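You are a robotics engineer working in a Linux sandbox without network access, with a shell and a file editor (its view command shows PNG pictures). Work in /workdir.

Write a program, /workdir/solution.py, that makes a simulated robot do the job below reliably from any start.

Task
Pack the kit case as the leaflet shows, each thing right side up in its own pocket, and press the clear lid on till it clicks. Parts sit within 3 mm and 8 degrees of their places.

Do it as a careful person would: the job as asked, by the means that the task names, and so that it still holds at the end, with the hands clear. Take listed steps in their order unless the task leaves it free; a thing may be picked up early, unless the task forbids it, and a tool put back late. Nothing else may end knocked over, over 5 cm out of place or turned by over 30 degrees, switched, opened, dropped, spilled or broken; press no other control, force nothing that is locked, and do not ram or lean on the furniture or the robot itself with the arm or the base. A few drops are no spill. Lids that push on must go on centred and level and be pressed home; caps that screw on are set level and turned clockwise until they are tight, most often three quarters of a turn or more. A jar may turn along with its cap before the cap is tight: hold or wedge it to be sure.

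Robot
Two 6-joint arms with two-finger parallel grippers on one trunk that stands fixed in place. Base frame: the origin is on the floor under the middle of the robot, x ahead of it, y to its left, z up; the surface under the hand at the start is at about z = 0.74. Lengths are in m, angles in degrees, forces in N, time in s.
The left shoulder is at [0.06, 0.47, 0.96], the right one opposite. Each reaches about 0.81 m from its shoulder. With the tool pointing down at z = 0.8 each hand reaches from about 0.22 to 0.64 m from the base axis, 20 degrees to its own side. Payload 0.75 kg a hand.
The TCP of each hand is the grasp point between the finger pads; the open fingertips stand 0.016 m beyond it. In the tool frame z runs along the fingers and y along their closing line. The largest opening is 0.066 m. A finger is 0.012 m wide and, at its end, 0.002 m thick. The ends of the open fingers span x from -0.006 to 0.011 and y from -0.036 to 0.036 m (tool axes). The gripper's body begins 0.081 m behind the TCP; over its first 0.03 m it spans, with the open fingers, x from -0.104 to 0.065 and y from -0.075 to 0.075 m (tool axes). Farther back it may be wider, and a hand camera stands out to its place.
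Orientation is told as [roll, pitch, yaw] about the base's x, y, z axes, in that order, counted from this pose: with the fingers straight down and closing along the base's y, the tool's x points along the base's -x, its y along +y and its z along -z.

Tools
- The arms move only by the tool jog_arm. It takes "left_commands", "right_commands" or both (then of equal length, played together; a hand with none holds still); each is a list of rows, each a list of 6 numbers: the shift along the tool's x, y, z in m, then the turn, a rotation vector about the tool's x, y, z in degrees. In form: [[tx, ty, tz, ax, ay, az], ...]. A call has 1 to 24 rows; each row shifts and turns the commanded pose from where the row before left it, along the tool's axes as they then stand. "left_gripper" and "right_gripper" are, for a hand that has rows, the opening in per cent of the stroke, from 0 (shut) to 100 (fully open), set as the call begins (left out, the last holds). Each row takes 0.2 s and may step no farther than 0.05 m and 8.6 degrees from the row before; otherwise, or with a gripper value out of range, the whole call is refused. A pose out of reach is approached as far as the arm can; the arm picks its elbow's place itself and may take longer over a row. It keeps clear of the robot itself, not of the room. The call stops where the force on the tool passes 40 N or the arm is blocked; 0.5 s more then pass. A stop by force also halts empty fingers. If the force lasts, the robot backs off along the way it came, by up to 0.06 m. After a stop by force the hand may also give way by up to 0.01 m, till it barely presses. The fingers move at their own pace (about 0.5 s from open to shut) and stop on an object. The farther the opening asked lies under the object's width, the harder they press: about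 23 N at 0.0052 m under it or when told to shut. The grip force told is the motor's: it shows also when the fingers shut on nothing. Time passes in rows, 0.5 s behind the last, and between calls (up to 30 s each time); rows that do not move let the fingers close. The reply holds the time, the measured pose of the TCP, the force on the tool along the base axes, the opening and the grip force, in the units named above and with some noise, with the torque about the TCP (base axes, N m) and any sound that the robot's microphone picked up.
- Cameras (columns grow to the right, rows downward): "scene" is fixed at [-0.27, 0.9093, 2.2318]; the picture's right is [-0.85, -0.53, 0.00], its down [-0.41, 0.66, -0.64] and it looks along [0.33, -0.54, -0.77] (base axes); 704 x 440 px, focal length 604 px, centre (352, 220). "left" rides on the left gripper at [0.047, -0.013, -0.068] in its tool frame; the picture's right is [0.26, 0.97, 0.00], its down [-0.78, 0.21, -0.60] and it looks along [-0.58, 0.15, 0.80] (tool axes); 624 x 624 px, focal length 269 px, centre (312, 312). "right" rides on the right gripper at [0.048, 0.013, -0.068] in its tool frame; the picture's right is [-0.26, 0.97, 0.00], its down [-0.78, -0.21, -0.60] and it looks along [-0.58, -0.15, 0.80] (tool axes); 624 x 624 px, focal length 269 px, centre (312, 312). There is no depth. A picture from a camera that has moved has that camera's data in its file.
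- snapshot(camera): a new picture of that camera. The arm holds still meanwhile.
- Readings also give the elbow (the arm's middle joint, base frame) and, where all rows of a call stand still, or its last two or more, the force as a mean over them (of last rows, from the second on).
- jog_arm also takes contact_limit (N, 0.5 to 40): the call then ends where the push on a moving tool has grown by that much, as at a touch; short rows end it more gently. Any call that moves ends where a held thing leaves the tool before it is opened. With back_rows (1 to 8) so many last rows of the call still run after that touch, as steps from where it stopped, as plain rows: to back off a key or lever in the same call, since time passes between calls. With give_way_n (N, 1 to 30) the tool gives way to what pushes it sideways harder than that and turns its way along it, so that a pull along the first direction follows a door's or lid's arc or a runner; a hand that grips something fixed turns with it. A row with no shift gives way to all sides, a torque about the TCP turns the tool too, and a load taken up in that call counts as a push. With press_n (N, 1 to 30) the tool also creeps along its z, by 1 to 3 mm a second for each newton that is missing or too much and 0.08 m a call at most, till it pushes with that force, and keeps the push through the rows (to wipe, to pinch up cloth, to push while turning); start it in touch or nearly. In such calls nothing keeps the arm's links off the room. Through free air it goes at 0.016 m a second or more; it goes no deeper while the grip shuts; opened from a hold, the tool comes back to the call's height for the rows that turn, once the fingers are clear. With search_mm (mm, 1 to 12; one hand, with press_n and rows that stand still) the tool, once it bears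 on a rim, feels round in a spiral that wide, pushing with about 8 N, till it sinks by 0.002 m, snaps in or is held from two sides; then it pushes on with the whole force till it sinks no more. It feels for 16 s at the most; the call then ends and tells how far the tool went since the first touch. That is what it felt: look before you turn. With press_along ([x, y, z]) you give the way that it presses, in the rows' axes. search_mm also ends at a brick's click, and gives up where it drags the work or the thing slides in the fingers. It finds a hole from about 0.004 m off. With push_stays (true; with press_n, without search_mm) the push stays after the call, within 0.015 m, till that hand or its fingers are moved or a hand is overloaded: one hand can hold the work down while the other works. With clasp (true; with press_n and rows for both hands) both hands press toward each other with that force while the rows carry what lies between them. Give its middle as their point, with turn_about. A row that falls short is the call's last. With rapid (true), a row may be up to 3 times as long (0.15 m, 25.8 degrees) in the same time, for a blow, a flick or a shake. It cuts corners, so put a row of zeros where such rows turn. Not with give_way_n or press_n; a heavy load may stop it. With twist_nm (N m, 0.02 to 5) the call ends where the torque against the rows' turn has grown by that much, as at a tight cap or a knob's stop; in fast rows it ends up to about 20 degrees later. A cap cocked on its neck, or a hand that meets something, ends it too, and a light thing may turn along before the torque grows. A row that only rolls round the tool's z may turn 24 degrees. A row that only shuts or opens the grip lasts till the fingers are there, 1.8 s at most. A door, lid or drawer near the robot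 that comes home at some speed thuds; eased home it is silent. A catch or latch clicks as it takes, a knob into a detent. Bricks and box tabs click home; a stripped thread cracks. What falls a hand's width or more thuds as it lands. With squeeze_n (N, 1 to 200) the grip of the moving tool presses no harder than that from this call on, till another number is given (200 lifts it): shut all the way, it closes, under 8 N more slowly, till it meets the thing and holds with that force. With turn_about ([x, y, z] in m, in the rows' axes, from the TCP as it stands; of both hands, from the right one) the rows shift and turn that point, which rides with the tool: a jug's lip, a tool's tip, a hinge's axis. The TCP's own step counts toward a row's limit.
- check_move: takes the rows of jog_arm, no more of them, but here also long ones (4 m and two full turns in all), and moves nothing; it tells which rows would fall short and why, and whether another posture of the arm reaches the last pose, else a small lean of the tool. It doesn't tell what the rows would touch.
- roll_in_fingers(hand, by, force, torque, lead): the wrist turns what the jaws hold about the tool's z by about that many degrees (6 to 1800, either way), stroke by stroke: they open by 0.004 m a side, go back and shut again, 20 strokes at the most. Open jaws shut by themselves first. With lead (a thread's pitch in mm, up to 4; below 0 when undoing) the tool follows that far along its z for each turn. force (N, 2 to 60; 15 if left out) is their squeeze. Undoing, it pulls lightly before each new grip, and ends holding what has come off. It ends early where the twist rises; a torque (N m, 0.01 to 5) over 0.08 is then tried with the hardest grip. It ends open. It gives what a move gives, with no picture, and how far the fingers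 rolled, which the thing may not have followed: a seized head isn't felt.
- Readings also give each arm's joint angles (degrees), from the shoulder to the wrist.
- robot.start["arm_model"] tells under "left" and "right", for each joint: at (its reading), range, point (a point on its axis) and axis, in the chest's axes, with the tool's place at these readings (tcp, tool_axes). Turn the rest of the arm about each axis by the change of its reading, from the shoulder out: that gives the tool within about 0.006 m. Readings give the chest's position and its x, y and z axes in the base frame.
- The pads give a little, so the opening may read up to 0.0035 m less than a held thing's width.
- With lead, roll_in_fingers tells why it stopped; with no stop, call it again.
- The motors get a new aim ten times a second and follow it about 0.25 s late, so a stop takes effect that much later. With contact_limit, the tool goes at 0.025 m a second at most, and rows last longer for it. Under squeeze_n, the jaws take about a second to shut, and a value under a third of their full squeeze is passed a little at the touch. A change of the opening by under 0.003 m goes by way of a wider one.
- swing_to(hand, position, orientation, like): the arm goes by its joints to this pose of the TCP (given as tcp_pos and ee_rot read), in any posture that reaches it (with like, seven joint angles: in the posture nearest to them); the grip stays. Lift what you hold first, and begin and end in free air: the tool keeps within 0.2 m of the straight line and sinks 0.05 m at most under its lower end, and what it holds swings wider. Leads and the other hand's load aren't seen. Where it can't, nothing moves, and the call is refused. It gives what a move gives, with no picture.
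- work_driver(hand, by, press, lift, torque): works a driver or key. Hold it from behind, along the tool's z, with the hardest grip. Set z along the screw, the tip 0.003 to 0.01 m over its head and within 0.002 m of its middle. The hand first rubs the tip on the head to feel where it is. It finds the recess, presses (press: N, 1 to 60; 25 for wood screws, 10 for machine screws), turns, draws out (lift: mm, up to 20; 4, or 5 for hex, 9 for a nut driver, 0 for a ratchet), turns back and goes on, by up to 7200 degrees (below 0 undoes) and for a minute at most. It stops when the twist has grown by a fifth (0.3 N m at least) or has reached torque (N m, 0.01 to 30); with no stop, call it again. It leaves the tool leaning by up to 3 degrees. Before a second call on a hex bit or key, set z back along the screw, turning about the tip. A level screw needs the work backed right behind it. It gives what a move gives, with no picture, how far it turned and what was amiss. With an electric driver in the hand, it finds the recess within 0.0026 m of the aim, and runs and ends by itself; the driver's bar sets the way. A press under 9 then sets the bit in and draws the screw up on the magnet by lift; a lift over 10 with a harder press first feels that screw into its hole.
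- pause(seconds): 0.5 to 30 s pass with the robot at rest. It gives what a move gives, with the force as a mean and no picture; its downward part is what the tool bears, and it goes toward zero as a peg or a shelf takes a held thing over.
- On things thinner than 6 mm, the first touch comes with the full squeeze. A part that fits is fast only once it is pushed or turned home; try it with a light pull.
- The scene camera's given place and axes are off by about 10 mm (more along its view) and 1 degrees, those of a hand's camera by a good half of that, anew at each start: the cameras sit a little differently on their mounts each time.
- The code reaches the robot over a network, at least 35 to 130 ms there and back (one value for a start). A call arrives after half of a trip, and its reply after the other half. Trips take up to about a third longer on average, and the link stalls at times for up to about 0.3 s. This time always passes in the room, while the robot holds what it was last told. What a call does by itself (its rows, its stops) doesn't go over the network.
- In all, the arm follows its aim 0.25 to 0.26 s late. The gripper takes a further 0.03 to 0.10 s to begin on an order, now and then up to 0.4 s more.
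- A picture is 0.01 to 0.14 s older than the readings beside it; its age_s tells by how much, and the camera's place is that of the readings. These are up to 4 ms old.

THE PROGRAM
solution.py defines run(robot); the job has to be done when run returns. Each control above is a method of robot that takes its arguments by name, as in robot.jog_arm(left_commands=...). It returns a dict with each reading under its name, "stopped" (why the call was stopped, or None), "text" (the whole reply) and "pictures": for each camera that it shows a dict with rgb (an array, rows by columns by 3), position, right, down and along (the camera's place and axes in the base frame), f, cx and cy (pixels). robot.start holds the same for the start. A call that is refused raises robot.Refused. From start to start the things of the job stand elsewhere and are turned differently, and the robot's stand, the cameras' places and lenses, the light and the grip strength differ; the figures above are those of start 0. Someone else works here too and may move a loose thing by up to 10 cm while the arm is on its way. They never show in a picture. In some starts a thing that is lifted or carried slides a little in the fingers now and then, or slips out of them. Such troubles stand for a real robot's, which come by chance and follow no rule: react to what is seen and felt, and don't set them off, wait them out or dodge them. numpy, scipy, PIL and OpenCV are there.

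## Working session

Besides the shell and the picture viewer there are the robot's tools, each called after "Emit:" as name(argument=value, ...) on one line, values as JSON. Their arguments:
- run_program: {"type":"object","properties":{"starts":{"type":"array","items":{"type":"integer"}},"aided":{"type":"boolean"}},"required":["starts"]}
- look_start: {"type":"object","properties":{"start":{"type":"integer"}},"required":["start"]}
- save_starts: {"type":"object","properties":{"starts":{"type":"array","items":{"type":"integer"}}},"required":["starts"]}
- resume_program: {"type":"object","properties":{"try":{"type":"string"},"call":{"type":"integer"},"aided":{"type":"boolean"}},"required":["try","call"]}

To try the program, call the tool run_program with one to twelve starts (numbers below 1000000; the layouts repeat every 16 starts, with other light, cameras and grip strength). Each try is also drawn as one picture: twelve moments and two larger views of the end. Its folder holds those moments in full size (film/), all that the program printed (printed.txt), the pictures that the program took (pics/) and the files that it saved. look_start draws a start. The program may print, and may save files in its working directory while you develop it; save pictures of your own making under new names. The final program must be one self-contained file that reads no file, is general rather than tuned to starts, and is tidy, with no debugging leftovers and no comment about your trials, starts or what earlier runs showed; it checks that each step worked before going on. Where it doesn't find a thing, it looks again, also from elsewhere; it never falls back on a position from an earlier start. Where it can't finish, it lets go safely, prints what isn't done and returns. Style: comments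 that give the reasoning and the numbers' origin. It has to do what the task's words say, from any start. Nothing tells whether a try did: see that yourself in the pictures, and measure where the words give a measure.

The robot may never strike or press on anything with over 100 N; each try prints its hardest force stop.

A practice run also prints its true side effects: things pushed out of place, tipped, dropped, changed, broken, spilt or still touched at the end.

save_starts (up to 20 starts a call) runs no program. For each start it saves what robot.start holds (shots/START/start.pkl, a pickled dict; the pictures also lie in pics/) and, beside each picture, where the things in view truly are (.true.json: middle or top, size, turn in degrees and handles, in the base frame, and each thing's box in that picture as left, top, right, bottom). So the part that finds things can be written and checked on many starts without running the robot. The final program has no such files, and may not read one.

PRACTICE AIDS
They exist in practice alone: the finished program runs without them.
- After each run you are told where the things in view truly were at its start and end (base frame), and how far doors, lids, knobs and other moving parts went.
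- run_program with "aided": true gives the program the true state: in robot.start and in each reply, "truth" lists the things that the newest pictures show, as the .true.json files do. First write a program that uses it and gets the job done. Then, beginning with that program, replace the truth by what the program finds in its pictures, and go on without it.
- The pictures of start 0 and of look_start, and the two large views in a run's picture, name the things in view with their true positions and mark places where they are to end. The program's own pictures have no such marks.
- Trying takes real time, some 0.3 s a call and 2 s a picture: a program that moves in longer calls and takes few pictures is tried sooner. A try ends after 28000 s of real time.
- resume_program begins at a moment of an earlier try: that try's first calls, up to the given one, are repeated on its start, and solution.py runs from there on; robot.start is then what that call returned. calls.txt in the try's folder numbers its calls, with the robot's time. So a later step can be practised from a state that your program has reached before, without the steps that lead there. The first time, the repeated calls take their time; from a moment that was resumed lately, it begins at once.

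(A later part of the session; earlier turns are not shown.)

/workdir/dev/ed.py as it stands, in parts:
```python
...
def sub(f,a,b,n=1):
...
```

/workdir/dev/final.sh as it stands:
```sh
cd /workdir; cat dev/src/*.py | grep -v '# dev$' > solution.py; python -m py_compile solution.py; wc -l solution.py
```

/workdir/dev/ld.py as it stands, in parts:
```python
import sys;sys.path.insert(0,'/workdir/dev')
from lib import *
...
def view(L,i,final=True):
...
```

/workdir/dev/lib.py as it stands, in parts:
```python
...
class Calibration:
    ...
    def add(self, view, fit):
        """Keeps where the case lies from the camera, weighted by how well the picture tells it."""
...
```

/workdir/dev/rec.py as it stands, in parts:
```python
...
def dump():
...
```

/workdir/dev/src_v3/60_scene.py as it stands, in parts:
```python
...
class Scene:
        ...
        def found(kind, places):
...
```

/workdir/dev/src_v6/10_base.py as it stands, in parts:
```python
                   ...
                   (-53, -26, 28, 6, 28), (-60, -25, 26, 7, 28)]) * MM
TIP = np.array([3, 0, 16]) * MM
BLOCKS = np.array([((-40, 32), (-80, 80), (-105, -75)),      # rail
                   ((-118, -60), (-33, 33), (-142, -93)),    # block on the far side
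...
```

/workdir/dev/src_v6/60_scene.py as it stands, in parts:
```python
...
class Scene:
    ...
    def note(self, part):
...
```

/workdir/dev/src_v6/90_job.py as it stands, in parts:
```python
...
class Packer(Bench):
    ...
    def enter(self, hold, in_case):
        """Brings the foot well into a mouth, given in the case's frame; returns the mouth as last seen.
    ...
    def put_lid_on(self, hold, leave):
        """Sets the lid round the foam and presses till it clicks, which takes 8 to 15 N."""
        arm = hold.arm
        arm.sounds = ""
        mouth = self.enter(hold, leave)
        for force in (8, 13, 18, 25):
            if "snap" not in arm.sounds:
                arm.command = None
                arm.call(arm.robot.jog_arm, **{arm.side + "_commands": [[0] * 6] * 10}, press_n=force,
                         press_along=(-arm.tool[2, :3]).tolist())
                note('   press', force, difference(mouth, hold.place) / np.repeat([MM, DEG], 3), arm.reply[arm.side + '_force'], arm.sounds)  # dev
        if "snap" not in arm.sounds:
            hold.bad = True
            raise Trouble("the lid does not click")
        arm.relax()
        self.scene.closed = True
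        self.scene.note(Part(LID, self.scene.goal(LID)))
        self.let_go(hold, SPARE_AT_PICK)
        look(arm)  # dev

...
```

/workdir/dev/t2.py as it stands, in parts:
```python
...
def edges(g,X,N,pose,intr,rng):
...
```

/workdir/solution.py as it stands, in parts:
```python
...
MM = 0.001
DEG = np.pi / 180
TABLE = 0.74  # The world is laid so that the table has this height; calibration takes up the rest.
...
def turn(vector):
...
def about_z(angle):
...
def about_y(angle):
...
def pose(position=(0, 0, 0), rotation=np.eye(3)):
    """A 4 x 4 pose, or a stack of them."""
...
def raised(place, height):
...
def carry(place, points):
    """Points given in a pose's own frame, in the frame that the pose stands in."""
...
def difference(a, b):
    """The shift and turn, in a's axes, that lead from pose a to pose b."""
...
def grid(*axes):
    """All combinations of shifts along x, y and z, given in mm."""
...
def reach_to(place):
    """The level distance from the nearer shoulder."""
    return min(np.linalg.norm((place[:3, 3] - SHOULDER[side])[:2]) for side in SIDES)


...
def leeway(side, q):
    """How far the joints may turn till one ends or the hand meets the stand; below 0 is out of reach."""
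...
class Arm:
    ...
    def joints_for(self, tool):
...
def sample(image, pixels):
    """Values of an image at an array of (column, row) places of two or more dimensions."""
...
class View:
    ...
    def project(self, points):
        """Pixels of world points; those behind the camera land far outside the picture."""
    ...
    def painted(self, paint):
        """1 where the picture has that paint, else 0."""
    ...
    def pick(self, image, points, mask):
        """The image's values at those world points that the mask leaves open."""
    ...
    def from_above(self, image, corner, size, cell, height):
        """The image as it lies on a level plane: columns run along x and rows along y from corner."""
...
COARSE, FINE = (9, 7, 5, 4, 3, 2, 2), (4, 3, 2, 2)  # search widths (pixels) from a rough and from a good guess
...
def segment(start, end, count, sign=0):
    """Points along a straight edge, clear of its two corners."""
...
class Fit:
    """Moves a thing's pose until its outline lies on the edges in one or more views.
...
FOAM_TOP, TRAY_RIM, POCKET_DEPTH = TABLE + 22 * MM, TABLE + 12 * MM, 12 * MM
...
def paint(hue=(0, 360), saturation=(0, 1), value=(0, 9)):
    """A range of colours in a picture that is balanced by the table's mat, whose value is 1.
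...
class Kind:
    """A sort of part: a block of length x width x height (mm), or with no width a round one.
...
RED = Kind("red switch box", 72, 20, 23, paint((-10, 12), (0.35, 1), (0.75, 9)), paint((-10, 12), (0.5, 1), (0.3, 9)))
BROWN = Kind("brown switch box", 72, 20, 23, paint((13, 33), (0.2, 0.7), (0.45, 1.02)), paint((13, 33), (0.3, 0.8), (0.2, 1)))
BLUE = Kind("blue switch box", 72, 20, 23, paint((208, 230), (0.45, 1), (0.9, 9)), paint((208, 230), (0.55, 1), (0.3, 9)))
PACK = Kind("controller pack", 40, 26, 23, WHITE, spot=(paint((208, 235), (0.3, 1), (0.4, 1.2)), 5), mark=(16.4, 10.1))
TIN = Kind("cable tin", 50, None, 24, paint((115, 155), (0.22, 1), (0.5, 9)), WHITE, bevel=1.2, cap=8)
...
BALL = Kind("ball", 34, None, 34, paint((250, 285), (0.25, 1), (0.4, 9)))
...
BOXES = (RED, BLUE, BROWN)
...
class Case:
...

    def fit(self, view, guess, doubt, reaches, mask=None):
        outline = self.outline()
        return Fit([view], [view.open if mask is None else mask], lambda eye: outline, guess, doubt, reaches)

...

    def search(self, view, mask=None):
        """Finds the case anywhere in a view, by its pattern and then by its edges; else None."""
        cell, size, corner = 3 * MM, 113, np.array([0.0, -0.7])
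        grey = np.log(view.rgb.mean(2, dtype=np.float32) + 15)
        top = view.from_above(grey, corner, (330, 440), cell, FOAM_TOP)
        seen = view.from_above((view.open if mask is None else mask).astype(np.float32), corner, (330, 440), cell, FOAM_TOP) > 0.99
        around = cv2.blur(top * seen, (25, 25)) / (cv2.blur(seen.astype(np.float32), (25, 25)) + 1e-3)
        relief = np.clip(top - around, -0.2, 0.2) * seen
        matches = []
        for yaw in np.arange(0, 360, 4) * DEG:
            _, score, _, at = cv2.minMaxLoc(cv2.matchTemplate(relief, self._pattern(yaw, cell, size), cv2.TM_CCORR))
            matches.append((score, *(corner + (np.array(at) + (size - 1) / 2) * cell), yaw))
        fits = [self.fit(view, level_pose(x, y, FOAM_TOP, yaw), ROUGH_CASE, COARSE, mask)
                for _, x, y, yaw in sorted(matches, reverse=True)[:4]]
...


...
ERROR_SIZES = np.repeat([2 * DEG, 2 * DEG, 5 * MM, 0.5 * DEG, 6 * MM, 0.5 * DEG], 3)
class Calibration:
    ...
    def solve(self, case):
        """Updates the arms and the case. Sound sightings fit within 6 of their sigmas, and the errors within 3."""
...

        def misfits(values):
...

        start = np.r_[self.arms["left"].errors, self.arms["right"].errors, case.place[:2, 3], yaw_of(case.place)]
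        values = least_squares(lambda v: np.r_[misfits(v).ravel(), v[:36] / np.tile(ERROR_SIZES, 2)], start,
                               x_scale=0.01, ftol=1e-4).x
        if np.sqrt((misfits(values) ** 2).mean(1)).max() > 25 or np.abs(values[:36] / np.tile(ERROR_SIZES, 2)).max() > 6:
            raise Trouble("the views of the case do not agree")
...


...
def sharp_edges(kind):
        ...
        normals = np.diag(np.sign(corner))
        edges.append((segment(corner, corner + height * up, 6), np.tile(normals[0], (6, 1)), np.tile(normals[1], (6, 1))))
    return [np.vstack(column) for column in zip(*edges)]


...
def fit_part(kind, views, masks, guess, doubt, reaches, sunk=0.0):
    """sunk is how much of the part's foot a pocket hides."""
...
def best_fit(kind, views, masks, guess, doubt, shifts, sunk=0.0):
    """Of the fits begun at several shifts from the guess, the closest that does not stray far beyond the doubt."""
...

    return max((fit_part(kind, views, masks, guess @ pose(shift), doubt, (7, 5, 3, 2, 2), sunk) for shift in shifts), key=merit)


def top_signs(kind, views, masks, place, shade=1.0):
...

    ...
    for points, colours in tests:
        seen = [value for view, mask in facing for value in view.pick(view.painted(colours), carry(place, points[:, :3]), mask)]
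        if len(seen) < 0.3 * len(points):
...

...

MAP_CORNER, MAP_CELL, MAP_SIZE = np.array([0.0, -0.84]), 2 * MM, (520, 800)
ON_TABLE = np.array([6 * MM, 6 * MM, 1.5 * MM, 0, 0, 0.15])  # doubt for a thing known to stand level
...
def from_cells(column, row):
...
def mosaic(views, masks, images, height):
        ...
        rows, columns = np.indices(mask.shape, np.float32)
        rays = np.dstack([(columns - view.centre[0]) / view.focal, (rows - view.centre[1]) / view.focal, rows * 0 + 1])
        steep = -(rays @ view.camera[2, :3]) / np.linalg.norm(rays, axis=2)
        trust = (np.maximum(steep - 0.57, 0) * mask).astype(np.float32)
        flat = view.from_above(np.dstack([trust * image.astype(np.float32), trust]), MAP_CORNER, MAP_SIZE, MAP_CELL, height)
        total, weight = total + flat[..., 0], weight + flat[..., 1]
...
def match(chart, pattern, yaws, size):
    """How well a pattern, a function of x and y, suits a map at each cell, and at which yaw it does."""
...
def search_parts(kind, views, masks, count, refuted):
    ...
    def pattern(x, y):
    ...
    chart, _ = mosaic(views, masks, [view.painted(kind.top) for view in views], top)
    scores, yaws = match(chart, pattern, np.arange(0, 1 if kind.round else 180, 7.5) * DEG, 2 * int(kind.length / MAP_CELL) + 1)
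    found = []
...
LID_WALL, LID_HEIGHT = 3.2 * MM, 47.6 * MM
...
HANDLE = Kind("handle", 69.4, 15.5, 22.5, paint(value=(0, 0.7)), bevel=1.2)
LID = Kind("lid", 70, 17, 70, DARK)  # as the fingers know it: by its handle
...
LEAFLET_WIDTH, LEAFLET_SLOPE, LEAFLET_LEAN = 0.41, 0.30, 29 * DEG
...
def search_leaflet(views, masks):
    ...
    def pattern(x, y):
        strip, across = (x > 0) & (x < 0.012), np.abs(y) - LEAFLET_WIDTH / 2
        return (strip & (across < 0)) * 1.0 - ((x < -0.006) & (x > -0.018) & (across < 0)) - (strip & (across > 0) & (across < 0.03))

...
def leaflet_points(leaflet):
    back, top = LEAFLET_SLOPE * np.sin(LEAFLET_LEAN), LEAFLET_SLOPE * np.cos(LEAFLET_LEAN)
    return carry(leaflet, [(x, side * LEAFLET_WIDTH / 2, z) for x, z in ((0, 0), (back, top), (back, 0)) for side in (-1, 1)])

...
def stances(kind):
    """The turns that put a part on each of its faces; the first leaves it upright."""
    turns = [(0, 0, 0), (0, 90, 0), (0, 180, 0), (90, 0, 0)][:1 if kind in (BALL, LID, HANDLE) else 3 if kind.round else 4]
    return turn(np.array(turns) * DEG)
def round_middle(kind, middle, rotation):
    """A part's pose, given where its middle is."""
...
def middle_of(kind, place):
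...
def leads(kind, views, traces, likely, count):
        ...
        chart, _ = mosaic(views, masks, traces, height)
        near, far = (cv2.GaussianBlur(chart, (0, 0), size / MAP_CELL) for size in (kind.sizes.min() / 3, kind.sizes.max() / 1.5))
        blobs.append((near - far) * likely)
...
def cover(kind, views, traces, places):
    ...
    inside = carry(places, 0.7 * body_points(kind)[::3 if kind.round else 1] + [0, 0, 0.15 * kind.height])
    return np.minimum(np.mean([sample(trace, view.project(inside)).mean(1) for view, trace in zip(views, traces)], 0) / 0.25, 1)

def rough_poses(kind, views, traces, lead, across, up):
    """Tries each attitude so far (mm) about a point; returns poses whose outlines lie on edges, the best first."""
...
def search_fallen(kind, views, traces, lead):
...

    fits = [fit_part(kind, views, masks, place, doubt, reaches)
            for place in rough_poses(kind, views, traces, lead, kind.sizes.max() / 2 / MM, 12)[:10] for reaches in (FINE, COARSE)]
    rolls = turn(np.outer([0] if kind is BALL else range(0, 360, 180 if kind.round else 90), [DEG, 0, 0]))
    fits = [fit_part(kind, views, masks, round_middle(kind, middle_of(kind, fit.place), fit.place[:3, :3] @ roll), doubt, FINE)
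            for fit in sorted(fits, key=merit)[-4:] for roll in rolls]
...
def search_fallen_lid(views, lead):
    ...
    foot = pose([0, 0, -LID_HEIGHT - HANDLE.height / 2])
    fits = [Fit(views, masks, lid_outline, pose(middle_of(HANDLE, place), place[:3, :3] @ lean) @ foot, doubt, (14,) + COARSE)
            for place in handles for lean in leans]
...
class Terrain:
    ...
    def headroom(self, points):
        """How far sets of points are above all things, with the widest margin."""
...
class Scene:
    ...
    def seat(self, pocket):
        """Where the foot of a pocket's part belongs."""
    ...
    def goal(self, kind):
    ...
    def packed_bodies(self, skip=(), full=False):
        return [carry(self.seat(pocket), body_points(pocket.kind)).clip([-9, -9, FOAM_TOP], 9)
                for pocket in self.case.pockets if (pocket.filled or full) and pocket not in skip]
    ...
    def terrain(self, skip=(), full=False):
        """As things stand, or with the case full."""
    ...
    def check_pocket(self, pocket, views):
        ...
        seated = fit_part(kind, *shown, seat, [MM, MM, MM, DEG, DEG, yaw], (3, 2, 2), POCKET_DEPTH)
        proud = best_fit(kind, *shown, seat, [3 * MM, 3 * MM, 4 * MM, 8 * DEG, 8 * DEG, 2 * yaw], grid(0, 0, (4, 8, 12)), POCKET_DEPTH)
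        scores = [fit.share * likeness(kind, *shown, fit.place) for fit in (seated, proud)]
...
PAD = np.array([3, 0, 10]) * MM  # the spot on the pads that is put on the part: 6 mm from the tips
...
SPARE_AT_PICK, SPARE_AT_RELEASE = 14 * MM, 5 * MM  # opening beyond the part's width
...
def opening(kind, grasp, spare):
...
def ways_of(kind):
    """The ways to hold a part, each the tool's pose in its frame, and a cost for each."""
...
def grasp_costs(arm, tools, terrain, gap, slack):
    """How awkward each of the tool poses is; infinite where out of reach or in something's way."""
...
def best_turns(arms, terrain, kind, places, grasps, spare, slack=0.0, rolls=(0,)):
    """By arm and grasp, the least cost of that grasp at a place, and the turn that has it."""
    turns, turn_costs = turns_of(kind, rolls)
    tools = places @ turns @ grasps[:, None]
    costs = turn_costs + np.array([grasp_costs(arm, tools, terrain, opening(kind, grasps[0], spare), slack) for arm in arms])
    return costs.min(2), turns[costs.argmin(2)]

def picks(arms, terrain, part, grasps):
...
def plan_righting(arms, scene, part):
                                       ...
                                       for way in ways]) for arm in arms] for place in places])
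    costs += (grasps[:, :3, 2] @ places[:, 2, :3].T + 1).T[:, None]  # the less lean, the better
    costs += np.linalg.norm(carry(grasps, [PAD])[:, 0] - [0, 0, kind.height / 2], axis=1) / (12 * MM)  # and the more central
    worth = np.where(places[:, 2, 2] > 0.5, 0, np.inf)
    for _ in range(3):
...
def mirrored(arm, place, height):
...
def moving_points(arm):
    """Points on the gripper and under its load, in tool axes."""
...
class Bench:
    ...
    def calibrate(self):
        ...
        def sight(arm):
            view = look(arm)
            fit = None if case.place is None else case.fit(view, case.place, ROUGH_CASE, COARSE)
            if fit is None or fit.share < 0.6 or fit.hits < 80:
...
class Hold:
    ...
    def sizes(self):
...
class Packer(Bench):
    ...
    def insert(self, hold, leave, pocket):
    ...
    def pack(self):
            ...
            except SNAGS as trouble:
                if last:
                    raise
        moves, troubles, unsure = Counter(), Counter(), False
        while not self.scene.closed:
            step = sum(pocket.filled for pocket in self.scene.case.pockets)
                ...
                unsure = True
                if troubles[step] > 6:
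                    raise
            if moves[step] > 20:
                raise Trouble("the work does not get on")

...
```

```bash
cd /workdir && cat > /tmp/wrap.py <<'EOF'
import sys;sys.path.insert(0,'/workdir/dev')
import glob,ast
files=sorted(glob.glob('/workdir/dev/src/*.py'))
before=ast.dump(ast.parse(''.join(open(f).read() for f in files)))
def brk(line_part, at):
    """break the unique line containing line_part before the text `at`, aligned with the innermost open bracket"""
    hits=[(f,i) for f in files for i,l in enumerate(open(f).read().split('\n')) if line_part in l and len(l)>120 and not l.endswith('# dev')]
    assert len(hits)==1,(line_part,hits)
    f,i=hits[0];L=open(f).read().split('\n');l=L[i];k=l.rindex(at)
    # find the innermost open bracket, maybe on earlier lines
    stack=[]
    for j in range(max(0,i-3),i+1):
        s=L[j] if j<i else l[:k]
        q=None
        for c,ch in enumerate(s):
            if q:
                if ch==q:q=None
            elif ch in '"':q=ch
            elif ch=='#':break
            elif ch in '([{':stack.append(c)
            elif ch in ')]}' and stack:stack.pop()
    assert stack,line_part
    L[i:i+1]=[l[:k].rstrip(),' '*(stack[-1]+1)+l[k:]]
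    open(f,'w').write('\n'.join(L))
for a,b in [
 ('BROWN = Kind(','paint((13, 33), (0.3'),('BLUE = Kind(','paint((208, 230), (0.55'),
 ('seen = view.from_above((view.open','corner, (330'),
 ('edges.append((segment(corner','np.tile(normals[0]'),
 ('return max((fit_part(kind, views, masks, guess @ pose(shift)','key=merit'),
 ('seen = [value for view, mask in facing','for value in view.pick'),
 ('rays = np.dstack([(columns','rows * 0 + 1'),
 ('flat = view.from_above(np.dstack([trust','MAP_CORNER'),
 ('scores, yaws = match(chart, pattern, np.arange(0, 1 if','2 * int('),
 ('return (strip & (across < 0)) * 1.0',None),
 ('return carry(leaflet, [(x, side','for side in'),
 ('turns = [(0, 0, 0), (0, 90, 0)',None),
 ('near, far = (cv2.GaussianBlur','for size in'),
 ('return np.minimum(np.mean([sample(trace','for view, trace'),
 ('for place in rough_poses(kind, views','for reaches'),
 ('fits = [fit_part(kind, views, masks, round_middle','doubt, FINE'),
 ('fits = [Fit(views, masks, lid_outline','doubt, (14'),
 ('return [carry(self.seat(pocket)',None),
 ('proud = best_fit(kind','grid(0, 0'),
 ('costs += (grasps[:, :3, 2]',None),
 ]:
    if b: brk(a,b)
after=ast.dump(ast.parse(''.join(open(f).read() for f in files)))
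print(before==after)
EOF
python /tmp/wrap.py; sh dev/final.sh; awk 'length>120 {print FNR": "$0}' solution.py
```

```text
2232 solution.py
721:         if np.sqrt((misfits(values) ** 2).mean(1)).max() > 25 or np.abs(values[:36] / np.tile(ERROR_SIZES, 2)).max() > 6:
885:         flat = view.from_above(np.dstack([trust * image.astype(np.float32), trust]), MAP_CORNER, MAP_SIZE, MAP_CELL, height)
902:         score = cv2.filter2D(chart, -1, pattern(local[..., 0], local[..., 1]).astype(np.float32), borderType=cv2.BORDER_CONSTANT)
926:     scores, yaws = match(chart, pattern, np.arange(0, 1 if kind.round else 180, 7.5) * DEG, 2 * int(kind.length / MAP_CELL) + 1)
994:         return (strip & (across < 0)) * 1.0 - ((x < -0.006) & (x > -0.018) & (across < 0)) - (strip & (across > 0) & (across < 0.03))
1002:     return carry(leaflet, [(x, side * LEAFLET_WIDTH / 2, z) for x, z in ((0, 0), (back, top), (back, 0)) for side in (-1, 1)])
1010:     turns = [(0, 0, 0), (0, 90, 0), (0, 180, 0), (90, 0, 0)][:1 if kind in (BALL, LID, HANDLE) else 3 if kind.round else 4]
1029:         near, far = (cv2.GaussianBlur(chart, (0, 0), size / MAP_CELL) for size in (kind.sizes.min() / 3, kind.sizes.max() / 1.5))
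1058:     return np.minimum(np.mean([sample(trace, view.project(inside)).mean(1) for view, trace in zip(views, traces)], 0) / 0.25, 1)
1094:             for place in rough_poses(kind, views, traces, lead, kind.sizes.max() / 2 / MM, 12)[:10] for reaches in (FINE, COARSE)]
1096:     fits = [fit_part(kind, views, masks, round_middle(kind, middle_of(kind, fit.place), fit.place[:3, :3] @ roll), doubt, FINE)
1111:     fits = [Fit(views, masks, lid_outline, pose(middle_of(HANDLE, place), place[:3, :3] @ lean) @ foot, doubt, (14,) + COARSE)
1246:             found += [box, handle] if self.lid not in skip else [box] * (lid_height == LID_HEIGHT and not self.lid.fallen)
1269:         proud = best_fit(kind, *shown, seat, [3 * MM, 3 * MM, 4 * MM, 8 * DEG, 8 * DEG, 2 * yaw], grid(0, 0, (4, 8, 12)), POCKET_DEPTH)
1273:         if difference(seat, proud.place)[2] > 3 * MM and proud.closeness > seated.closeness + 0.1 and scores[1] > max(0.35, scores[0] + 0.15):
1344:         spots = [from_cells(column, row) for row, column in np.argwhere(room[::step, ::step] * MAP_CELL > radius) * step]
1418:     costs = turn_costs + np.array([grasp_costs(arm, tools, terrain, opening(kind, grasps[0], spare), slack) for arm in arms])
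1431:     now, later = (picks(arms, scene.terrain([part], full), part, ways_of(part.kind)[0])[0].min() for full in (False, True))
1452:     spots = np.r_[grid((0, -24, 24) if kind in BOXES else 0, 0, kind.height / 2 / MM), [(0, 0, kind.height - 6 * MM)]][:, None]
1476:     places = np.array([round_middle(kind, [*spot, TABLE + np.abs(stance[2]) @ kind.sizes / 2], about_z(yaw * DEG) @ stance)
1477:                        for spot in spots[::len(spots) // 14 + 1] for stance in stances(kind) for yaw in range(0, 360, 45)])
1483:     costs += np.linalg.norm(carry(grasps, [PAD])[:, 0] - [0, 0, kind.height / 2], axis=1) / (12 * MM)  # and the more central
1521:     costs, turns = best_turns(arms, terrain, kind, raised(scene.goal(kind), short)[:, None], grasps, SPARE_AT_RELEASE, held * DEG)
1609: FIRST_LOOKS = ((0.42, 0.12, -45, 0), (0.36, 0.02, -45, 0), (0.32, 0.08, -20, 10), (0.42, 0.2, -80, 5), (0.3, 0.2, -30, 10))
1733:         return (leeway(arm.side, arm.joints_for(tools)) > 0) & (terrain.headroom(carry(tools, moving_points(arm))) > 10 * MM)
1741:                 tools = np.array([mirrored(arm, place + self.draw(-1, 1, 4) * [0.015, 0.015, 10, 0], height) for _ in range(8)])
1870:         turns = pose(rotation=about_y(np.array([0, -7, 7, -14, 14, -21, 21] if self.missed and not sunk else [0]) * DEG))
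1920:         wrist = np.linalg.solve(np.c_[slopes[3:, :2], axes[3:, 2]].T, (off + (radius * around if radius else np.zeros((3, 3)))).T).T
2094:         fit = fit_part(kind, *shown, seat, [1.5 * MM, 1.5 * MM, 0.5 * MM, 0.5 * DEG, 0.5 * DEG, 2 * DEG * (not kind.round)],Traceback (most recent call last):
  File "/tmp/wrap.py", line 46, in <module>
    if b: brk(a,b)
          ~~~^^^^^
  File "/tmp/wrap.py", line 8, in brk
    assert len(hits)==1,(line_part,hits)
           ^^^^^^^^^^^^
AssertionError: ('rays = np.dstack([(columns', [])
```

```bash
cd /workdir && cp dev/src_v6/* dev/src/ && cat dev/ed.py && cat > /tmp/wrap.py <<'EOF'
import sys,glob
files=sorted(glob.glob('/workdir/dev/src/*.py'))
def rep(a,b):
    hits=[f for f in files if a in open(f).read()]
    assert len(hits)==1 and open(hits[0]).read().count(a)==1,(a,hits)
    s=open(hits[0]).read();open(hits[0],'w').write(s.replace(a,b))
rep('''(0.45, 1.02)), paint((13, 33), (0.3, 0.8), (0.2, 1)))''','''(0.45, 1.02)),
             paint((13, 33), (0.3, 0.8), (0.2, 1)))''')
rep('''(0.9, 9)), paint((208, 230), (0.55, 1), (0.3, 9)))''','''(0.9, 9)),
            paint((208, 230), (0.55, 1), (0.3, 9)))''')
rep('''        seen = view.from_above((view.open if mask is None else mask).astype(np.float32), corner, (330, 440), cell, FOAM_TOP) > 0.99
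''','''        seen = view.from_above(view.open.astype(np.float32), corner, (330, 440), cell, FOAM_TOP) > 0.99
''')
rep('def search(self, view, mask=None):','def search(self, view):')
rep('ROUGH_CASE, COARSE, mask)','ROUGH_CASE, COARSE)')
rep('''    def fit(self, view, guess, doubt, reaches, mask=None):''','''    def fit(self, view, guess, doubt, reaches):''')
rep('''[view.open if mask is None else mask], lambda eye''','''[view.open], lambda eye''')
rep('''        if np.sqrt((misfits(values) ** 2).mean(1)).max() > 25 or np.abs(values[:36] / np.tile(ERROR_SIZES, 2)).max() > 6:
''','''        if np.sqrt((misfits(values) ** 2).mean(1)).max() > 25 or np.abs(values[:36] / sizes).max() > 6:
''')
rep('''        values = least_squares(lambda v: np.r_[misfits(v).ravel(), v[:36] / np.tile(ERROR_SIZES, 2)], start,
                               x_scale=0.01, ftol=1e-4).x
''','''        sizes = np.tile(ERROR_SIZES, 2)
        values = least_squares(lambda v: np.r_[misfits(v).ravel(), v[:36] / sizes], start, x_scale=0.01, ftol=1e-4).x
''')
rep('''        edges.append((segment(corner, corner + height * up, 6), np.tile(normals[0], (6, 1)), np.tile(normals[1], (6, 1))))
''','''        edges.append((segment(corner, corner + height * up, 6), *(np.tile(normal, (6, 1)) for normal in normals[:2])))
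''')
rep('''    return max((fit_part(kind, views, masks, guess @ pose(shift), doubt, (7, 5, 3, 2, 2), sunk) for shift in shifts), key=merit)
''','''    fits = (fit_part(kind, views, masks, guess @ pose(shift), doubt, (7, 5, 3, 2, 2), sunk) for shift in shifts)
    return max(fits, key=merit)
''')
rep('''for view, mask in facing for value in view.pick(view.painted(colours)''','''for view, mask in facing
                for value in view.pick(view.painted(colours)''')
rep('''        rays = np.dstack([(columns - view.centre[0]) / view.focal, (rows - view.centre[1]) / view.focal, rows * 0 + 1])
''','''        rays = np.dstack([(columns - view.centre[0]) / view.focal, (rows - view.centre[1]) / view.focal, rows * 0 + 1])
''')
rep('''        flat = view.from_above(np.dstack([trust * image.astype(np.float32), trust]), MAP_CORNER, MAP_SIZE, MAP_CELL, height)
''','''        layers = np.dstack([trust * image.astype(np.float32), trust])
        flat = view.from_above(layers, MAP_CORNER, MAP_SIZE, MAP_CELL, height)
''')
rep('''        score = cv2.filter2D(chart, -1, pattern(local[..., 0], local[..., 1]).astype(np.float32), borderType=cv2.BORDER_CONSTANT)
''','''        kernel = pattern(local[..., 0], local[..., 1]).astype(np.float32)
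        score = cv2.filter2D(chart, -1, kernel, borderType=cv2.BORDER_CONSTANT)
''')
rep('''    scores, yaws = match(chart, pattern, np.arange(0, 1 if kind.round else 180, 7.5) * DEG, 2 * int(kind.length / MAP_CELL) + 1)
''','''    yaws = np.arange(0, 1 if kind.round else 180, 7.5) * DEG
    scores, yaws = match(chart, pattern, yaws, 2 * int(kind.length / MAP_CELL) + 1)
''')
rep('''        return (strip & (across < 0)) * 1.0 - ((x < -0.006) & (x > -0.018) & (across < 0)) - (strip & (across > 0) & (across < 0.03))
''','''        before, beyond = (x < -0.006) & (x > -0.018) & (across < 0), strip & (across > 0) & (across < 0.03)
        return (strip & (across < 0)) * 1.0 - before - beyond
''')
rep('''    return carry(leaflet, [(x, side * LEAFLET_WIDTH / 2, z) for x, z in ((0, 0), (back, top), (back, 0)) for side in (-1, 1)])
''','''    profile = (0, 0), (back, top), (back, 0)
    return carry(leaflet, [(x, side * LEAFLET_WIDTH / 2, z) for x, z in profile for side in (-1, 1)])
''')
rep('''    turns = [(0, 0, 0), (0, 90, 0), (0, 180, 0), (90, 0, 0)][:1 if kind in (BALL, LID, HANDLE) else 3 if kind.round else 4]
    return turn(np.array(turns) * DEG)
''','''    count = 1 if kind in (BALL, LID, HANDLE) else 3 if kind.round else 4
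    return turn(np.array([(0, 0, 0), (0, 90, 0), (0, 180, 0), (90, 0, 0)][:count]) * DEG)
''')
rep('''size / MAP_CELL) for size in (kind.sizes.min() / 3''','''size / MAP_CELL)
                     for size in (kind.sizes.min() / 3''')
rep('''    return np.minimum(np.mean([sample(trace, view.project(inside)).mean(1) for view, trace in zip(views, traces)], 0) / 0.25, 1)
''','''    shares = [sample(trace, view.project(inside)).mean(1) for view, trace in zip(views, traces)]
    return np.minimum(np.mean(shares, 0) / 0.25, 1)
''')
rep('''    fits = [fit_part(kind, views, masks, place, doubt, reaches)
            for place in rough_poses(kind, views, traces, lead, kind.sizes.max() / 2 / MM, 12)[:10] for reaches in (FINE, COARSE)]
''','''    places = rough_poses(kind, views, traces, lead, kind.sizes.max() / 2 / MM, 12)[:10]
    fits = [fit_part(kind, views, masks, place, doubt, reaches) for place in places for reaches in (FINE, COARSE)]
''')
rep('''    fits = [fit_part(kind, views, masks, round_middle(kind, middle_of(kind, fit.place), fit.place[:3, :3] @ roll), doubt, FINE)
            for fit in sorted(fits, key=merit)[-4:] for roll in rolls]
    best = max(fits, key=merit_with_top)
''','''    places = [round_middle(kind, middle_of(kind, fit.place), fit.place[:3, :3] @ roll)
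              for fit in sorted(fits, key=merit)[-4:] for roll in rolls]
    best = max((fit_part(kind, views, masks, place, doubt, FINE) for place in places), key=merit_with_top)
''')
rep('''    fits = [Fit(views, masks, lid_outline, pose(middle_of(HANDLE, place), place[:3, :3] @ lean) @ foot, doubt, (14,) + COARSE)
            for place in handles for lean in leans]
    best = max(fits, key=lambda fit: fit.hits)
''','''    places = [pose(middle_of(HANDLE, place), place[:3, :3] @ lean) @ foot for place in handles for lean in leans]
    best = max((Fit(views, masks, lid_outline, place, doubt, (14,) + COARSE) for place in places),
               key=lambda fit: fit.hits)
''')
rep('''            found += [box, handle] if self.lid not in skip else [box] * (lid_height == LID_HEIGHT and not self.lid.fallen)
''','''            if self.lid not in skip:
                found += [box, handle]
            elif lid_height == LID_HEIGHT and not self.lid.fallen:  # the hand must keep off its box all the same
                found.append(box)
''')
rep('''        proud = best_fit(kind, *shown, seat, [3 * MM, 3 * MM, 4 * MM, 8 * DEG, 8 * DEG, 2 * yaw], grid(0, 0, (4, 8, 12)), POCKET_DEPTH)
''','''        doubt = [3 * MM, 3 * MM, 4 * MM, 8 * DEG, 8 * DEG, 2 * yaw]
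        proud = best_fit(kind, *shown, seat, doubt, grid(0, 0, (4, 8, 12)), POCKET_DEPTH)
''')
rep('''        if difference(seat, proud.place)[2] > 3 * MM and proud.closeness > seated.closeness + 0.1 and scores[1] > max(0.35, scores[0] + 0.15):
''','''        clearer = proud.closeness > seated.closeness + 0.1 and scores[1] > max(0.35, scores[0] + 0.15)
        if clearer and difference(seat, proud.place)[2] > 3 * MM:
''')
rep('''        spots = [from_cells(column, row) for row, column in np.argwhere(room[::step, ::step] * MAP_CELL > radius) * step]
''','''        cells = np.argwhere(room[::step, ::step] * MAP_CELL > radius) * step
        spots = [from_cells(column, row) for row, column in cells]
''')
rep('''    tools = places @ turns @ grasps[:, None]
    costs = turn_costs + np.array([grasp_costs(arm, tools, terrain, opening(kind, grasps[0], spare), slack) for arm in arms])
''','''    tools, gap = places @ turns @ grasps[:, None], opening(kind, grasps[0], spare)
    costs = turn_costs + np.array([grasp_costs(arm, tools, terrain, gap, slack) for arm in arms])
''')
rep('''    now, later = (picks(arms, scene.terrain([part], full), part, ways_of(part.kind)[0])[0].min() for full in (False, True))
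''','''    grasps, _ = ways_of(part.kind)
    now, later = (picks(arms, scene.terrain([part], full), part, grasps)[0].min() for full in (False, True))
''')
rep('''    spots = np.r_[grid((0, -24, 24) if kind in BOXES else 0, 0, kind.height / 2 / MM), [(0, 0, kind.height - 6 * MM)]][:, None]
''','''    middles = grid((0, -24, 24) if kind in BOXES else 0, 0, kind.height / 2 / MM)
    spots = np.r_[middles, [(0, 0, kind.height - 6 * MM)]][:, None]
''')
rep('''    places = np.array([round_middle(kind, [*spot, TABLE + np.abs(stance[2]) @ kind.sizes / 2], about_z(yaw * DEG) @ stance)
                       for spot in spots[::len(spots) // 14 + 1] for stance in stances(kind) for yaw in range(0, 360, 45)])
''','''    turns = [about_z(yaw * DEG) @ stance for stance in stances(kind) for yaw in range(0, 360, 45)]
    places = np.array([round_middle(kind, [*spot, TABLE + np.abs(rotation[2]) @ kind.sizes / 2], rotation)
                       for spot in spots[::len(spots) // 14 + 1] for rotation in turns])
''')
rep('''    costs += (grasps[:, :3, 2] @ places[:, 2, :3].T + 1).T[:, None]  # the less lean, the better
    costs += np.linalg.norm(carry(grasps, [PAD])[:, 0] - [0, 0, kind.height / 2], axis=1) / (12 * MM)  # and the more central
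''','''    # The less the hand leans and the nearer the middle it grips, the better.
    costs += (grasps[:, :3, 2] @ places[:, 2, :3].T + 1).T[:, None]
    costs += np.linalg.norm(carry(grasps, [PAD])[:, 0] - [0, 0, kind.height / 2], axis=1) / (12 * MM)
''')
rep('''    costs, turns = best_turns(arms, terrain, kind, raised(scene.goal(kind), short)[:, None], grasps, SPARE_AT_RELEASE, held * DEG)
''','''    goals = raised(scene.goal(kind), short)[:, None]
    costs, turns = best_turns(arms, terrain, kind, goals, grasps, SPARE_AT_RELEASE, held * DEG)
''')
rep('''(0.32, 0.08, -20, 10), (0.42, 0.2, -80, 5)''','''(0.32, 0.08, -20, 10),
               (0.42, 0.2, -80, 5)''')
rep('''        return (leeway(arm.side, arm.joints_for(tools)) > 0) & (terrain.headroom(carry(tools, moving_points(arm))) > 10 * MM)
''','''        clear = terrain.headroom(carry(tools, moving_points(arm))) > 10 * MM
        return clear & (leeway(arm.side, arm.joints_for(tools)) > 0)
''')
rep('''                tools = np.array([mirrored(arm, place + self.draw(-1, 1, 4) * [0.015, 0.015, 10, 0], height) for _ in range(8)])
''','''                nearby = place + self.draw(-1, 1, (8, 4)) * [0.015, 0.015, 10, 0]
                tools = np.array([mirrored(arm, near, height) for near in nearby])
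''')
rep('''        turns = pose(rotation=about_y(np.array([0, -7, 7, -14, 14, -21, 21] if self.missed and not sunk else [0]) * DEG))
''','''        leans = [0, -7, 7, -14, 14, -21, 21] if self.missed and not sunk else [0]
        turns = pose(rotation=about_y(np.array(leans) * DEG))
''')
rep('''        wrist = np.linalg.solve(np.c_[slopes[3:, :2], axes[3:, 2]].T, (off + (radius * around if radius else np.zeros((3, 3)))).T).T
''','''        path = off + (radius * around if radius else np.zeros((3, 3)))
        wrist = np.linalg.solve(np.c_[slopes[3:, :2], axes[3:, 2]].T, path.T).T
''')
rep('''        fit = fit_part(kind, *shown, seat, [1.5 * MM, 1.5 * MM, 0.5 * MM, 0.5 * DEG, 0.5 * DEG, 2 * DEG * (not kind.round)],
                       FINE, POCKET_DEPTH)
''','''        doubt = [1.5 * MM, 1.5 * MM, 0.5 * MM, 0.5 * DEG, 0.5 * DEG, 2 * DEG * (not kind.round)]
        fit = fit_part(kind, *shown, seat, doubt, FINE, POCKET_DEPTH)
''')
rep('''                if last:
                    raise
''','''                if last:
                    raise
                print(f"Beginning again, because {trouble}.")
''')
rep('''                if troubles[step] > 6:
                    raise
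''','''                if troubles[step] > 6:
                    raise
                print(f"Taking stock again, because {trouble}.")
''')
EOF
python /tmp/wrap.py; sh dev/final.sh; awk 'length>120 {print FNR": "$0}' solution.py; grep -n "\.search(\|case\.fit(\|self\.fit(" solution.py
```

```text
import os;os.chdir('/workdir/dev/src')
def sub(f,a,b,n=1):
    s=open(f).read(); assert s.count(a)>=1,(f,a); assert n!=1 or s.count(a)==1,(f,a,s.count(a)); open(f,'w').write(s.replace(a,b))
def between(f,a,b,new):
    s=open(f).read(); i=s.index(a); j=s.index(b,i) if b else len(s); open(f,'w').write(s[:i]+new+s[j:])
2255 solution.py
683:        fits = [self.fit(view, level_pose(x, y, FOAM_TOP, yaw), ROUGH_CASE, COARSE)
1707:            fit = None if case.place is None else case.fit(view, case.place, ROUGH_CASE, COARSE)
1709:                fit = case.search(view)
1740:                fit = case.fit(views[-1], case.place, ROUGH_CASE / 5, FINE)
```

```bash
cd /workdir && cat > dev/unused.py <<'EOF'
import ast,re,sys
src=open('/workdir/solution.py').read();t=ast.parse(src)
loads=set()
for n in ast.walk(t):
    if isinstance(n,ast.Name) and isinstance(n.ctx,ast.Load):loads.add(n.id)
    if isinstance(n,ast.Attribute) and isinstance(n.ctx,ast.Load):loads.add(n.attr)
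for n in ast.walk(t):
    if isinstance(n,(ast.FunctionDef,ast.ClassDef)) and n.name not in loads and not n.name.startswith('__'):print('unused def',n.name)
    if isinstance(n,ast.Attribute) and isinstance(n.ctx,ast.Store) and n.attr not in loads:print('unused attr',n.attr,n.lineno)
for n in t.body:
    if isinstance(n,ast.Assign):
        for x in ast.walk(n):
            if isinstance(x,ast.Name) and isinstance(x.ctx,ast.Store) and x.id not in loads:print('unused global',x.id)
for f in ast.walk(t):
    if isinstance(f,ast.FunctionDef):
        L={n.id for n in ast.walk(f) if isinstance(n,ast.Name) and isinstance(n.ctx,ast.Load)}
        S={n.id for n in ast.walk(f) if isinstance(n,ast.Name) and isinstance(n.ctx,ast.Store)}|{a.arg for a in f.args.args}|{n.name for n in ast.walk(f) if isinstance(n,ast.ExceptHandler) and n.name}
        for s in S-L-{'_','self'}:print('unused local',f.name,s)
import builtins
defined={n.id for n in ast.walk(t) if isinstance(n,ast.Name) and isinstance(n.ctx,ast.Store)}|{n.name for n in ast.walk(t) if isinstance(n,(ast.FunctionDef,ast.ClassDef))}|{a.arg for n in ast.walk(t) if isinstance(n,ast.arguments) for a in n.args+[x for x in (n.vararg,n.kwarg) if x]}|{(a.asname or a.name) for n in ast.walk(t) if isinstance(n,(ast.Import,ast.ImportFrom)) for a in n.names}|{n.name for n in ast.walk(t) if isinstance(n,ast.ExceptHandler)}|set(dir(builtins))
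print('undefined',{n.id for n in ast.walk(t) if isinstance(n,ast.Name) and isinstance(n.ctx,ast.Load)}-defined)
EOF
python dev/unused.py; cat dev/src/*.py > dev/lib.py; cd dev && python t50.py 0 5 2>&1 | tail -3
```

```text
unused global TIP
unused local put_lid_on mouth
undefined set()
0  RED:l25/4 BRO:r5/1 BLU:r-10/1 tin:r25/3 sea:l15/1 bal:l5/0 pac:r-10/1 pac:r-15/10 pot:l-20/5> pot:r-5/1 via:l30/4 kno:l15/2 kno:l30/4 leg:l0/0 leg:r0/1 leg:l0/1 leg:l-15/3 lid:r0/0 t6
5  RED:r5/1 BRO:r0/1 BLU:r-5/1 tin:l0/4> tin:r0/1 sea:l5/4> sea:r5/1 bal:r10/2 pac:r-5/1 pac:r-5/2 pot:r0/0 via:r15/1 kno:r20/2 kno:r25/3 leg:r20/3 leg:r15/2 leg:l25/6> leg:r10/1 leg:l35/7> leg:r5/1 lid:r0/1 t8
```

```bash
cd /workdir && python - <<'EOF'
import sys;sys.path.insert(0,'/workdir/dev')
from ed import *
sub('10_base.py','TIP = np.array([3, 0, 16]) * MM\n','')
sub('90_job.py','        mouth = self.enter(hold, leave)\n','        self.enter(hold, leave)\n')
s=open('90_job.py').read().split('\n')
s=[("                note('   press', force, arm.reply[arm.side + '_force'], arm.sounds)  # dev" if "note('   press'" in l else l) for l in s]
open('90_job.py','w').write('\n'.join(s))
EOF
grep -n "TIP\b" dev/*.py dev/src/*.py | grep -v "^dev/lib" | head -5; sh dev/final.sh; python dev/unused.py
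```

```text
dev/solution_022.py:158:TIP = np.array([3, 0, 16]) * MM
2254 solution.py
undefined set()
```

Emit:
run_program(starts=[200,201,202])

```text
start 200: the program ran to its end; ended at 983 s after 681 calls; force stops 0; side effects: none; picture: runs/031_start200/film.png
truly, at the start (base frame, m): kit case middle [0.475, -0.044, 0.751], turned -88.0 degrees; red switch box middle [0.311, -0.128, 0.751], turned -72.0 degrees; brown switch box middle [0.354, -0.477, 0.751], turned 12.0 degrees; blue switch box middle [0.606, -0.178, 0.751], turned 99.0 degrees; white controller pack middle [0.42, -0.222, 0.751], turned 18.0 degrees; white controller pack middle [0.34, -0.333, 0.751], turned 56.0 degrees; purple ball middle [0.565, 0.162, 0.757], turned 53.0 degrees; black ball seat middle [0.451, 0.383, 0.751], turned -177.0 degrees; cable tin middle [0.723, 0.245, 0.752], turned 124.0 degrees; tenting leg middle [0.616, 0.211, 0.757], turned 130.0 degrees; tenting leg middle [0.5, 0.326, 0.757], turned 110.0 degrees; tenting leg middle [0.604, 0.032, 0.757], turned 34.0 degrees; tenting leg middle [0.288, 0.305, 0.757], turned -160.0 degrees; brass knob middle [0.388, 0.296, 0.751], turned 109.0 degrees; brass knob middle [0.492, 0.274, 0.751], turned -162.0 degrees; screw vial middle [0.442, 0.265, 0.76], turned -132.0 degrees
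truly, at the end (base frame, m): kit case middle [0.476, -0.043, 0.751], turned -88.0 degrees; red switch box middle [0.532, 0.045, 0.761], turned -88.0 degrees; brown switch box middle [0.536, -0.041, 0.761], turned -88.0 degrees; blue switch box middle [0.54, -0.125, 0.761], turned 93.0 degrees; white controller pack middle [0.48, -0.146, 0.761], turned -88.0 degrees; white controller pack middle [0.479, -0.104, 0.761], turned 92.0 degrees; purple ball middle [0.473, 0.059, 0.767], turned 16.0 degrees; black ball seat middle [0.473, 0.009, 0.761], turned 136.0 degrees; cable tin middle [0.476, -0.048, 0.762], turned 97.0 degrees; tenting leg middle [0.416, -0.021, 0.767], turned 73.0 degrees; tenting leg middle [0.413, 0.007, 0.767], turned 72.0 degrees; tenting leg middle [0.411, 0.063, 0.767], turned -21.0 degrees; tenting leg middle [0.412, 0.035, 0.767], turned 173.0 degrees; brass knob middle [0.417, -0.085, 0.761], turned -89.0 degrees; brass knob middle [0.416, -0.051, 0.761], turned 160.0 degrees; screw vial middle [0.419, -0.116, 0.77], turned -99.0 degrees
Taking stock again, because the left arm stopped in row 20 (left hand): the held thing left the tool; the commanded pose is now the measured one.
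Taking stock again, because the right arm stopped in row 8 (right hand): the held thing left the tool; the commanded pose is now the measured one.
All parts are seen in their pockets, and the lid has clicked.

start 201: the program ran to its end; ended at 767 s after 559 calls; force stops 0; side effects: none; picture: runs/031_start201/film.png
truly, at the start (base frame, m): kit case middle [0.408, 0.038, 0.751], turned -97.0 degrees; red switch box middle [0.343, -0.279, 0.751], turned -85.0 degrees; brown switch box middle [0.428, -0.395, 0.751], turned -55.0 degrees; blue switch box middle [0.252, -0.314, 0.751], turned -86.0 degrees; white controller pack middle [0.273, -0.191, 0.751], turned -122.0 degrees; white controller pack middle [0.506, -0.161, 0.751], turned 87.0 degrees; purple ball middle [0.675, 0.387, 0.757], turned 128.0 degrees; black ball seat middle [0.494, 0.464, 0.751], turned -152.0 degrees; cable tin middle [0.561, -0.067, 0.752], turned -79.0 degrees; tenting leg middle [0.314, 0.271, 0.757], turned 163.0 degrees; tenting leg middle [0.23, 0.124, 0.757], turned -154.0 degrees; tenting leg middle [0.256, 0.423, 0.757], turned 40.0 degrees; tenting leg middle [0.453, 0.228, 0.757], turned 94.0 degrees; brass knob middle [0.349, 0.339, 0.751], turned 76.0 degrees; brass knob middle [0.251, 0.165, 0.751], turned -89.0 degrees; screw vial middle [0.398, 0.241, 0.76], turned -29.0 degrees
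truly, at the end (base frame, m): kit case middle [0.409, 0.045, 0.751], turned -97.0 degrees; red switch box middle [0.478, 0.122, 0.761], turned 83.0 degrees; brown switch box middle [0.468, 0.037, 0.761], turned 83.0 degrees; blue switch box middle [0.459, -0.047, 0.761], turned 83.0 degrees; white controller pack middle [0.396, -0.058, 0.761], turned -97.0 degrees; white controller pack middle [0.401, -0.017, 0.761], turned 83.0 degrees; purple ball middle [0.421, 0.147, 0.767], turned 59.0 degrees; black ball seat middle [0.415, 0.095, 0.761], turned 142.0 degrees; cable tin middle [0.408, 0.038, 0.762], turned -56.0 degrees; tenting leg middle [0.355, 0.104, 0.767], turned 127.0 degrees; tenting leg middle [0.361, 0.16, 0.767], turned 112.0 degrees; tenting leg middle [0.359, 0.132, 0.767], turned -46.0 degrees; tenting leg middle [0.352, 0.076, 0.767], turned 27.0 degrees; brass knob middle [0.344, 0.013, 0.761], turned 20.0 degrees; brass knob middle [0.347, 0.045, 0.761], turned -166.0 degrees; screw vial middle [0.341, -0.019, 0.77], turned -95.0 degrees
Taking stock again, because the brown switch box is not as it was.
All parts are seen in their pockets, and the lid has clicked.

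start 202: the program ran to its end; ended at 735 s after 536 calls; force stops 0; side effects: none; picture: runs/031_start202/film.png
truly, at the start (base frame, m): kit case middle [0.406, -0.126, 0.751], turned -92.0 degrees; red switch box middle [0.262, -0.181, 0.751], turned -97.0 degrees; brown switch box middle [0.349, -0.564, 0.751], turned -83.0 degrees; blue switch box middle [0.378, -0.383, 0.751], turned 145.0 degrees; white controller pack middle [0.31, -0.451, 0.751], turned -115.0 degrees; purple ball middle [0.37, 0.202, 0.757], turned 137.0 degrees; black ball seat middle [0.479, 0.086, 0.751], turned 26.0 degrees; cable tin middle [0.583, -0.107, 0.752], turned 170.0 degrees; tenting leg middle [0.413, 0.301, 0.757], turned -110.0 degrees; tenting leg middle [0.365, 0.294, 0.757], turned 101.0 degrees; tenting leg middle [0.551, 0.226, 0.757], turned -82.0 degrees; tenting leg middle [0.312, 0.323, 0.757], turned -5.0 degrees; brass knob middle [0.559, 0.183, 0.751], turned 57.0 degrees; brass knob middle [0.316, 0.112, 0.751], turned 160.0 degrees; screw vial middle [0.274, 0.072, 0.76], turned 96.0 degrees; lube pot middle [0.248, 0.231, 0.754], turned 134.0 degrees
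truly, at the end (base frame, m): kit case middle [0.405, -0.126, 0.751], turned -92.0 degrees; red switch box middle [0.467, -0.043, 0.761], turned 88.0 degrees; brown switch box middle [0.465, -0.129, 0.761], turned 88.0 degrees; blue switch box middle [0.462, -0.213, 0.761], turned -92.0 degrees; white controller pack middle [0.403, -0.23, 0.761], turned -92.0 degrees; white controller pack middle [0.402, -0.189, 0.761], turned -92.0 degrees; purple ball middle [0.409, -0.025, 0.767], turned 106.0 degrees; black ball seat middle [0.406, -0.075, 0.761], turned 6.0 degrees; cable tin middle [0.404, -0.132, 0.762], turned 180.0 degrees; tenting leg middle [0.348, -0.017, 0.767], turned -140.0 degrees; tenting leg middle [0.346, -0.072, 0.767], turned 78.0 degrees; tenting leg middle [0.347, -0.045, 0.767], turned -133.0 degrees; tenting leg middle [0.345, -0.1, 0.767], turned 15.0 degrees; brass knob middle [0.344, -0.163, 0.761], turned 56.0 degrees; brass knob middle [0.345, -0.131, 0.761], turned 141.0 degrees; screw vial middle [0.343, -0.195, 0.77], turned 145.0 degrees
All parts are seen in their pockets, and the lid has clicked.
```

View /workdir/runs/031_start200/film.png

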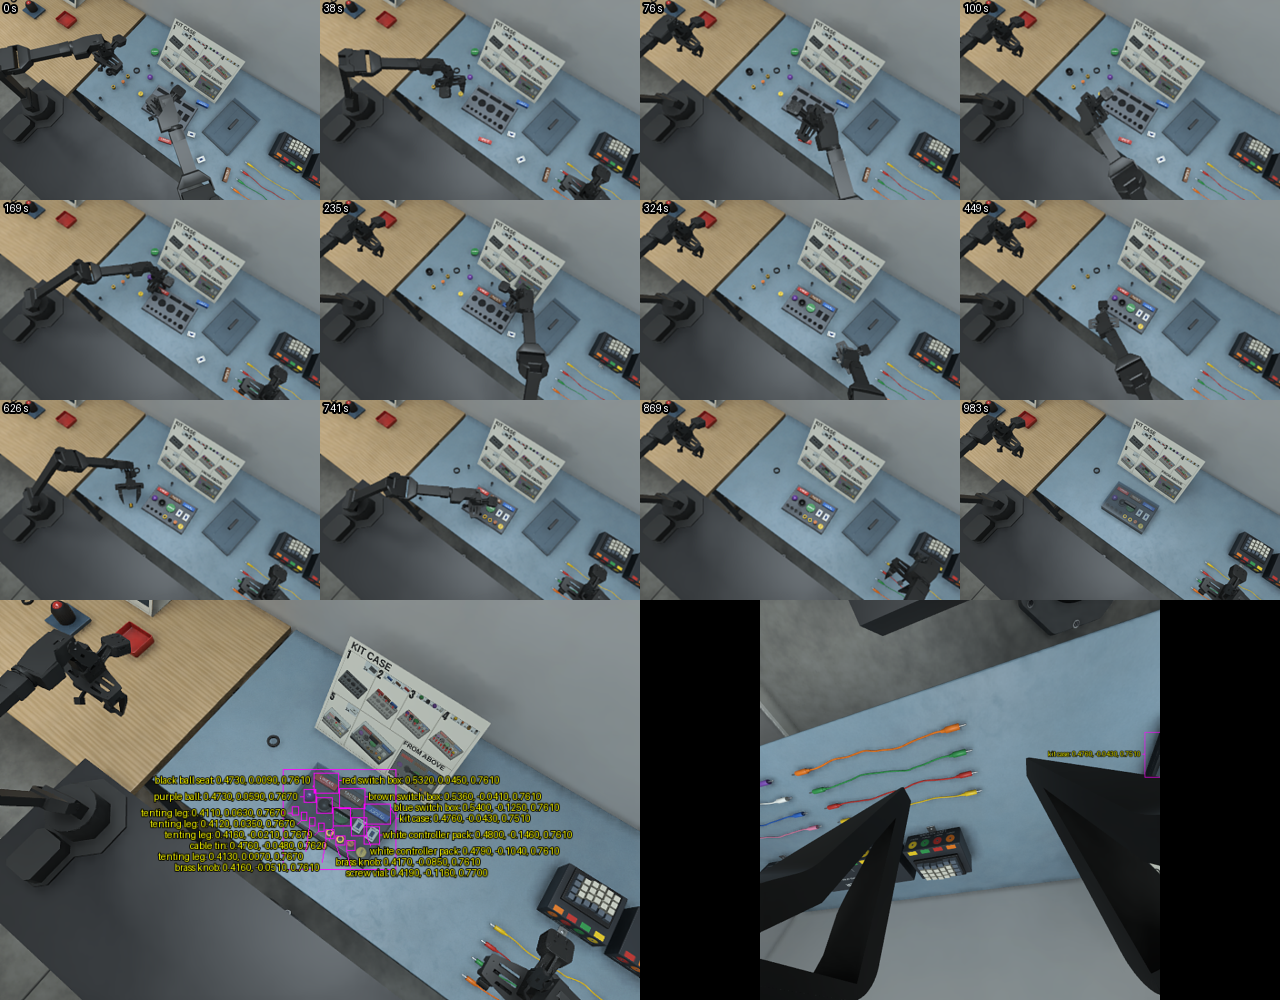

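```bash
cd /workdir && cp solution.py dev/final_031.py && ls runs/031_start200 runs/031_start200/film | head -40 && grep -n "left the tool" -B3 -A2 runs/031_start200/calls.txt | cut -c1-220 | head -30; df -h /workdir | tail -1
```

```text
runs/031_start200:
calls.txt
film
film.png
pics
printed.txt
solution.py

runs/031_start200/film:
00_0s.png
01_38s.png
02_76s.png
03_100s.png
04_169s.png
05_235s.png
06_324s.png
07_449s.png
08_626s.png
09_741s.png
10_869s.png
11_983s.png
/dev/vda        252G   12G   70G  15% /
```

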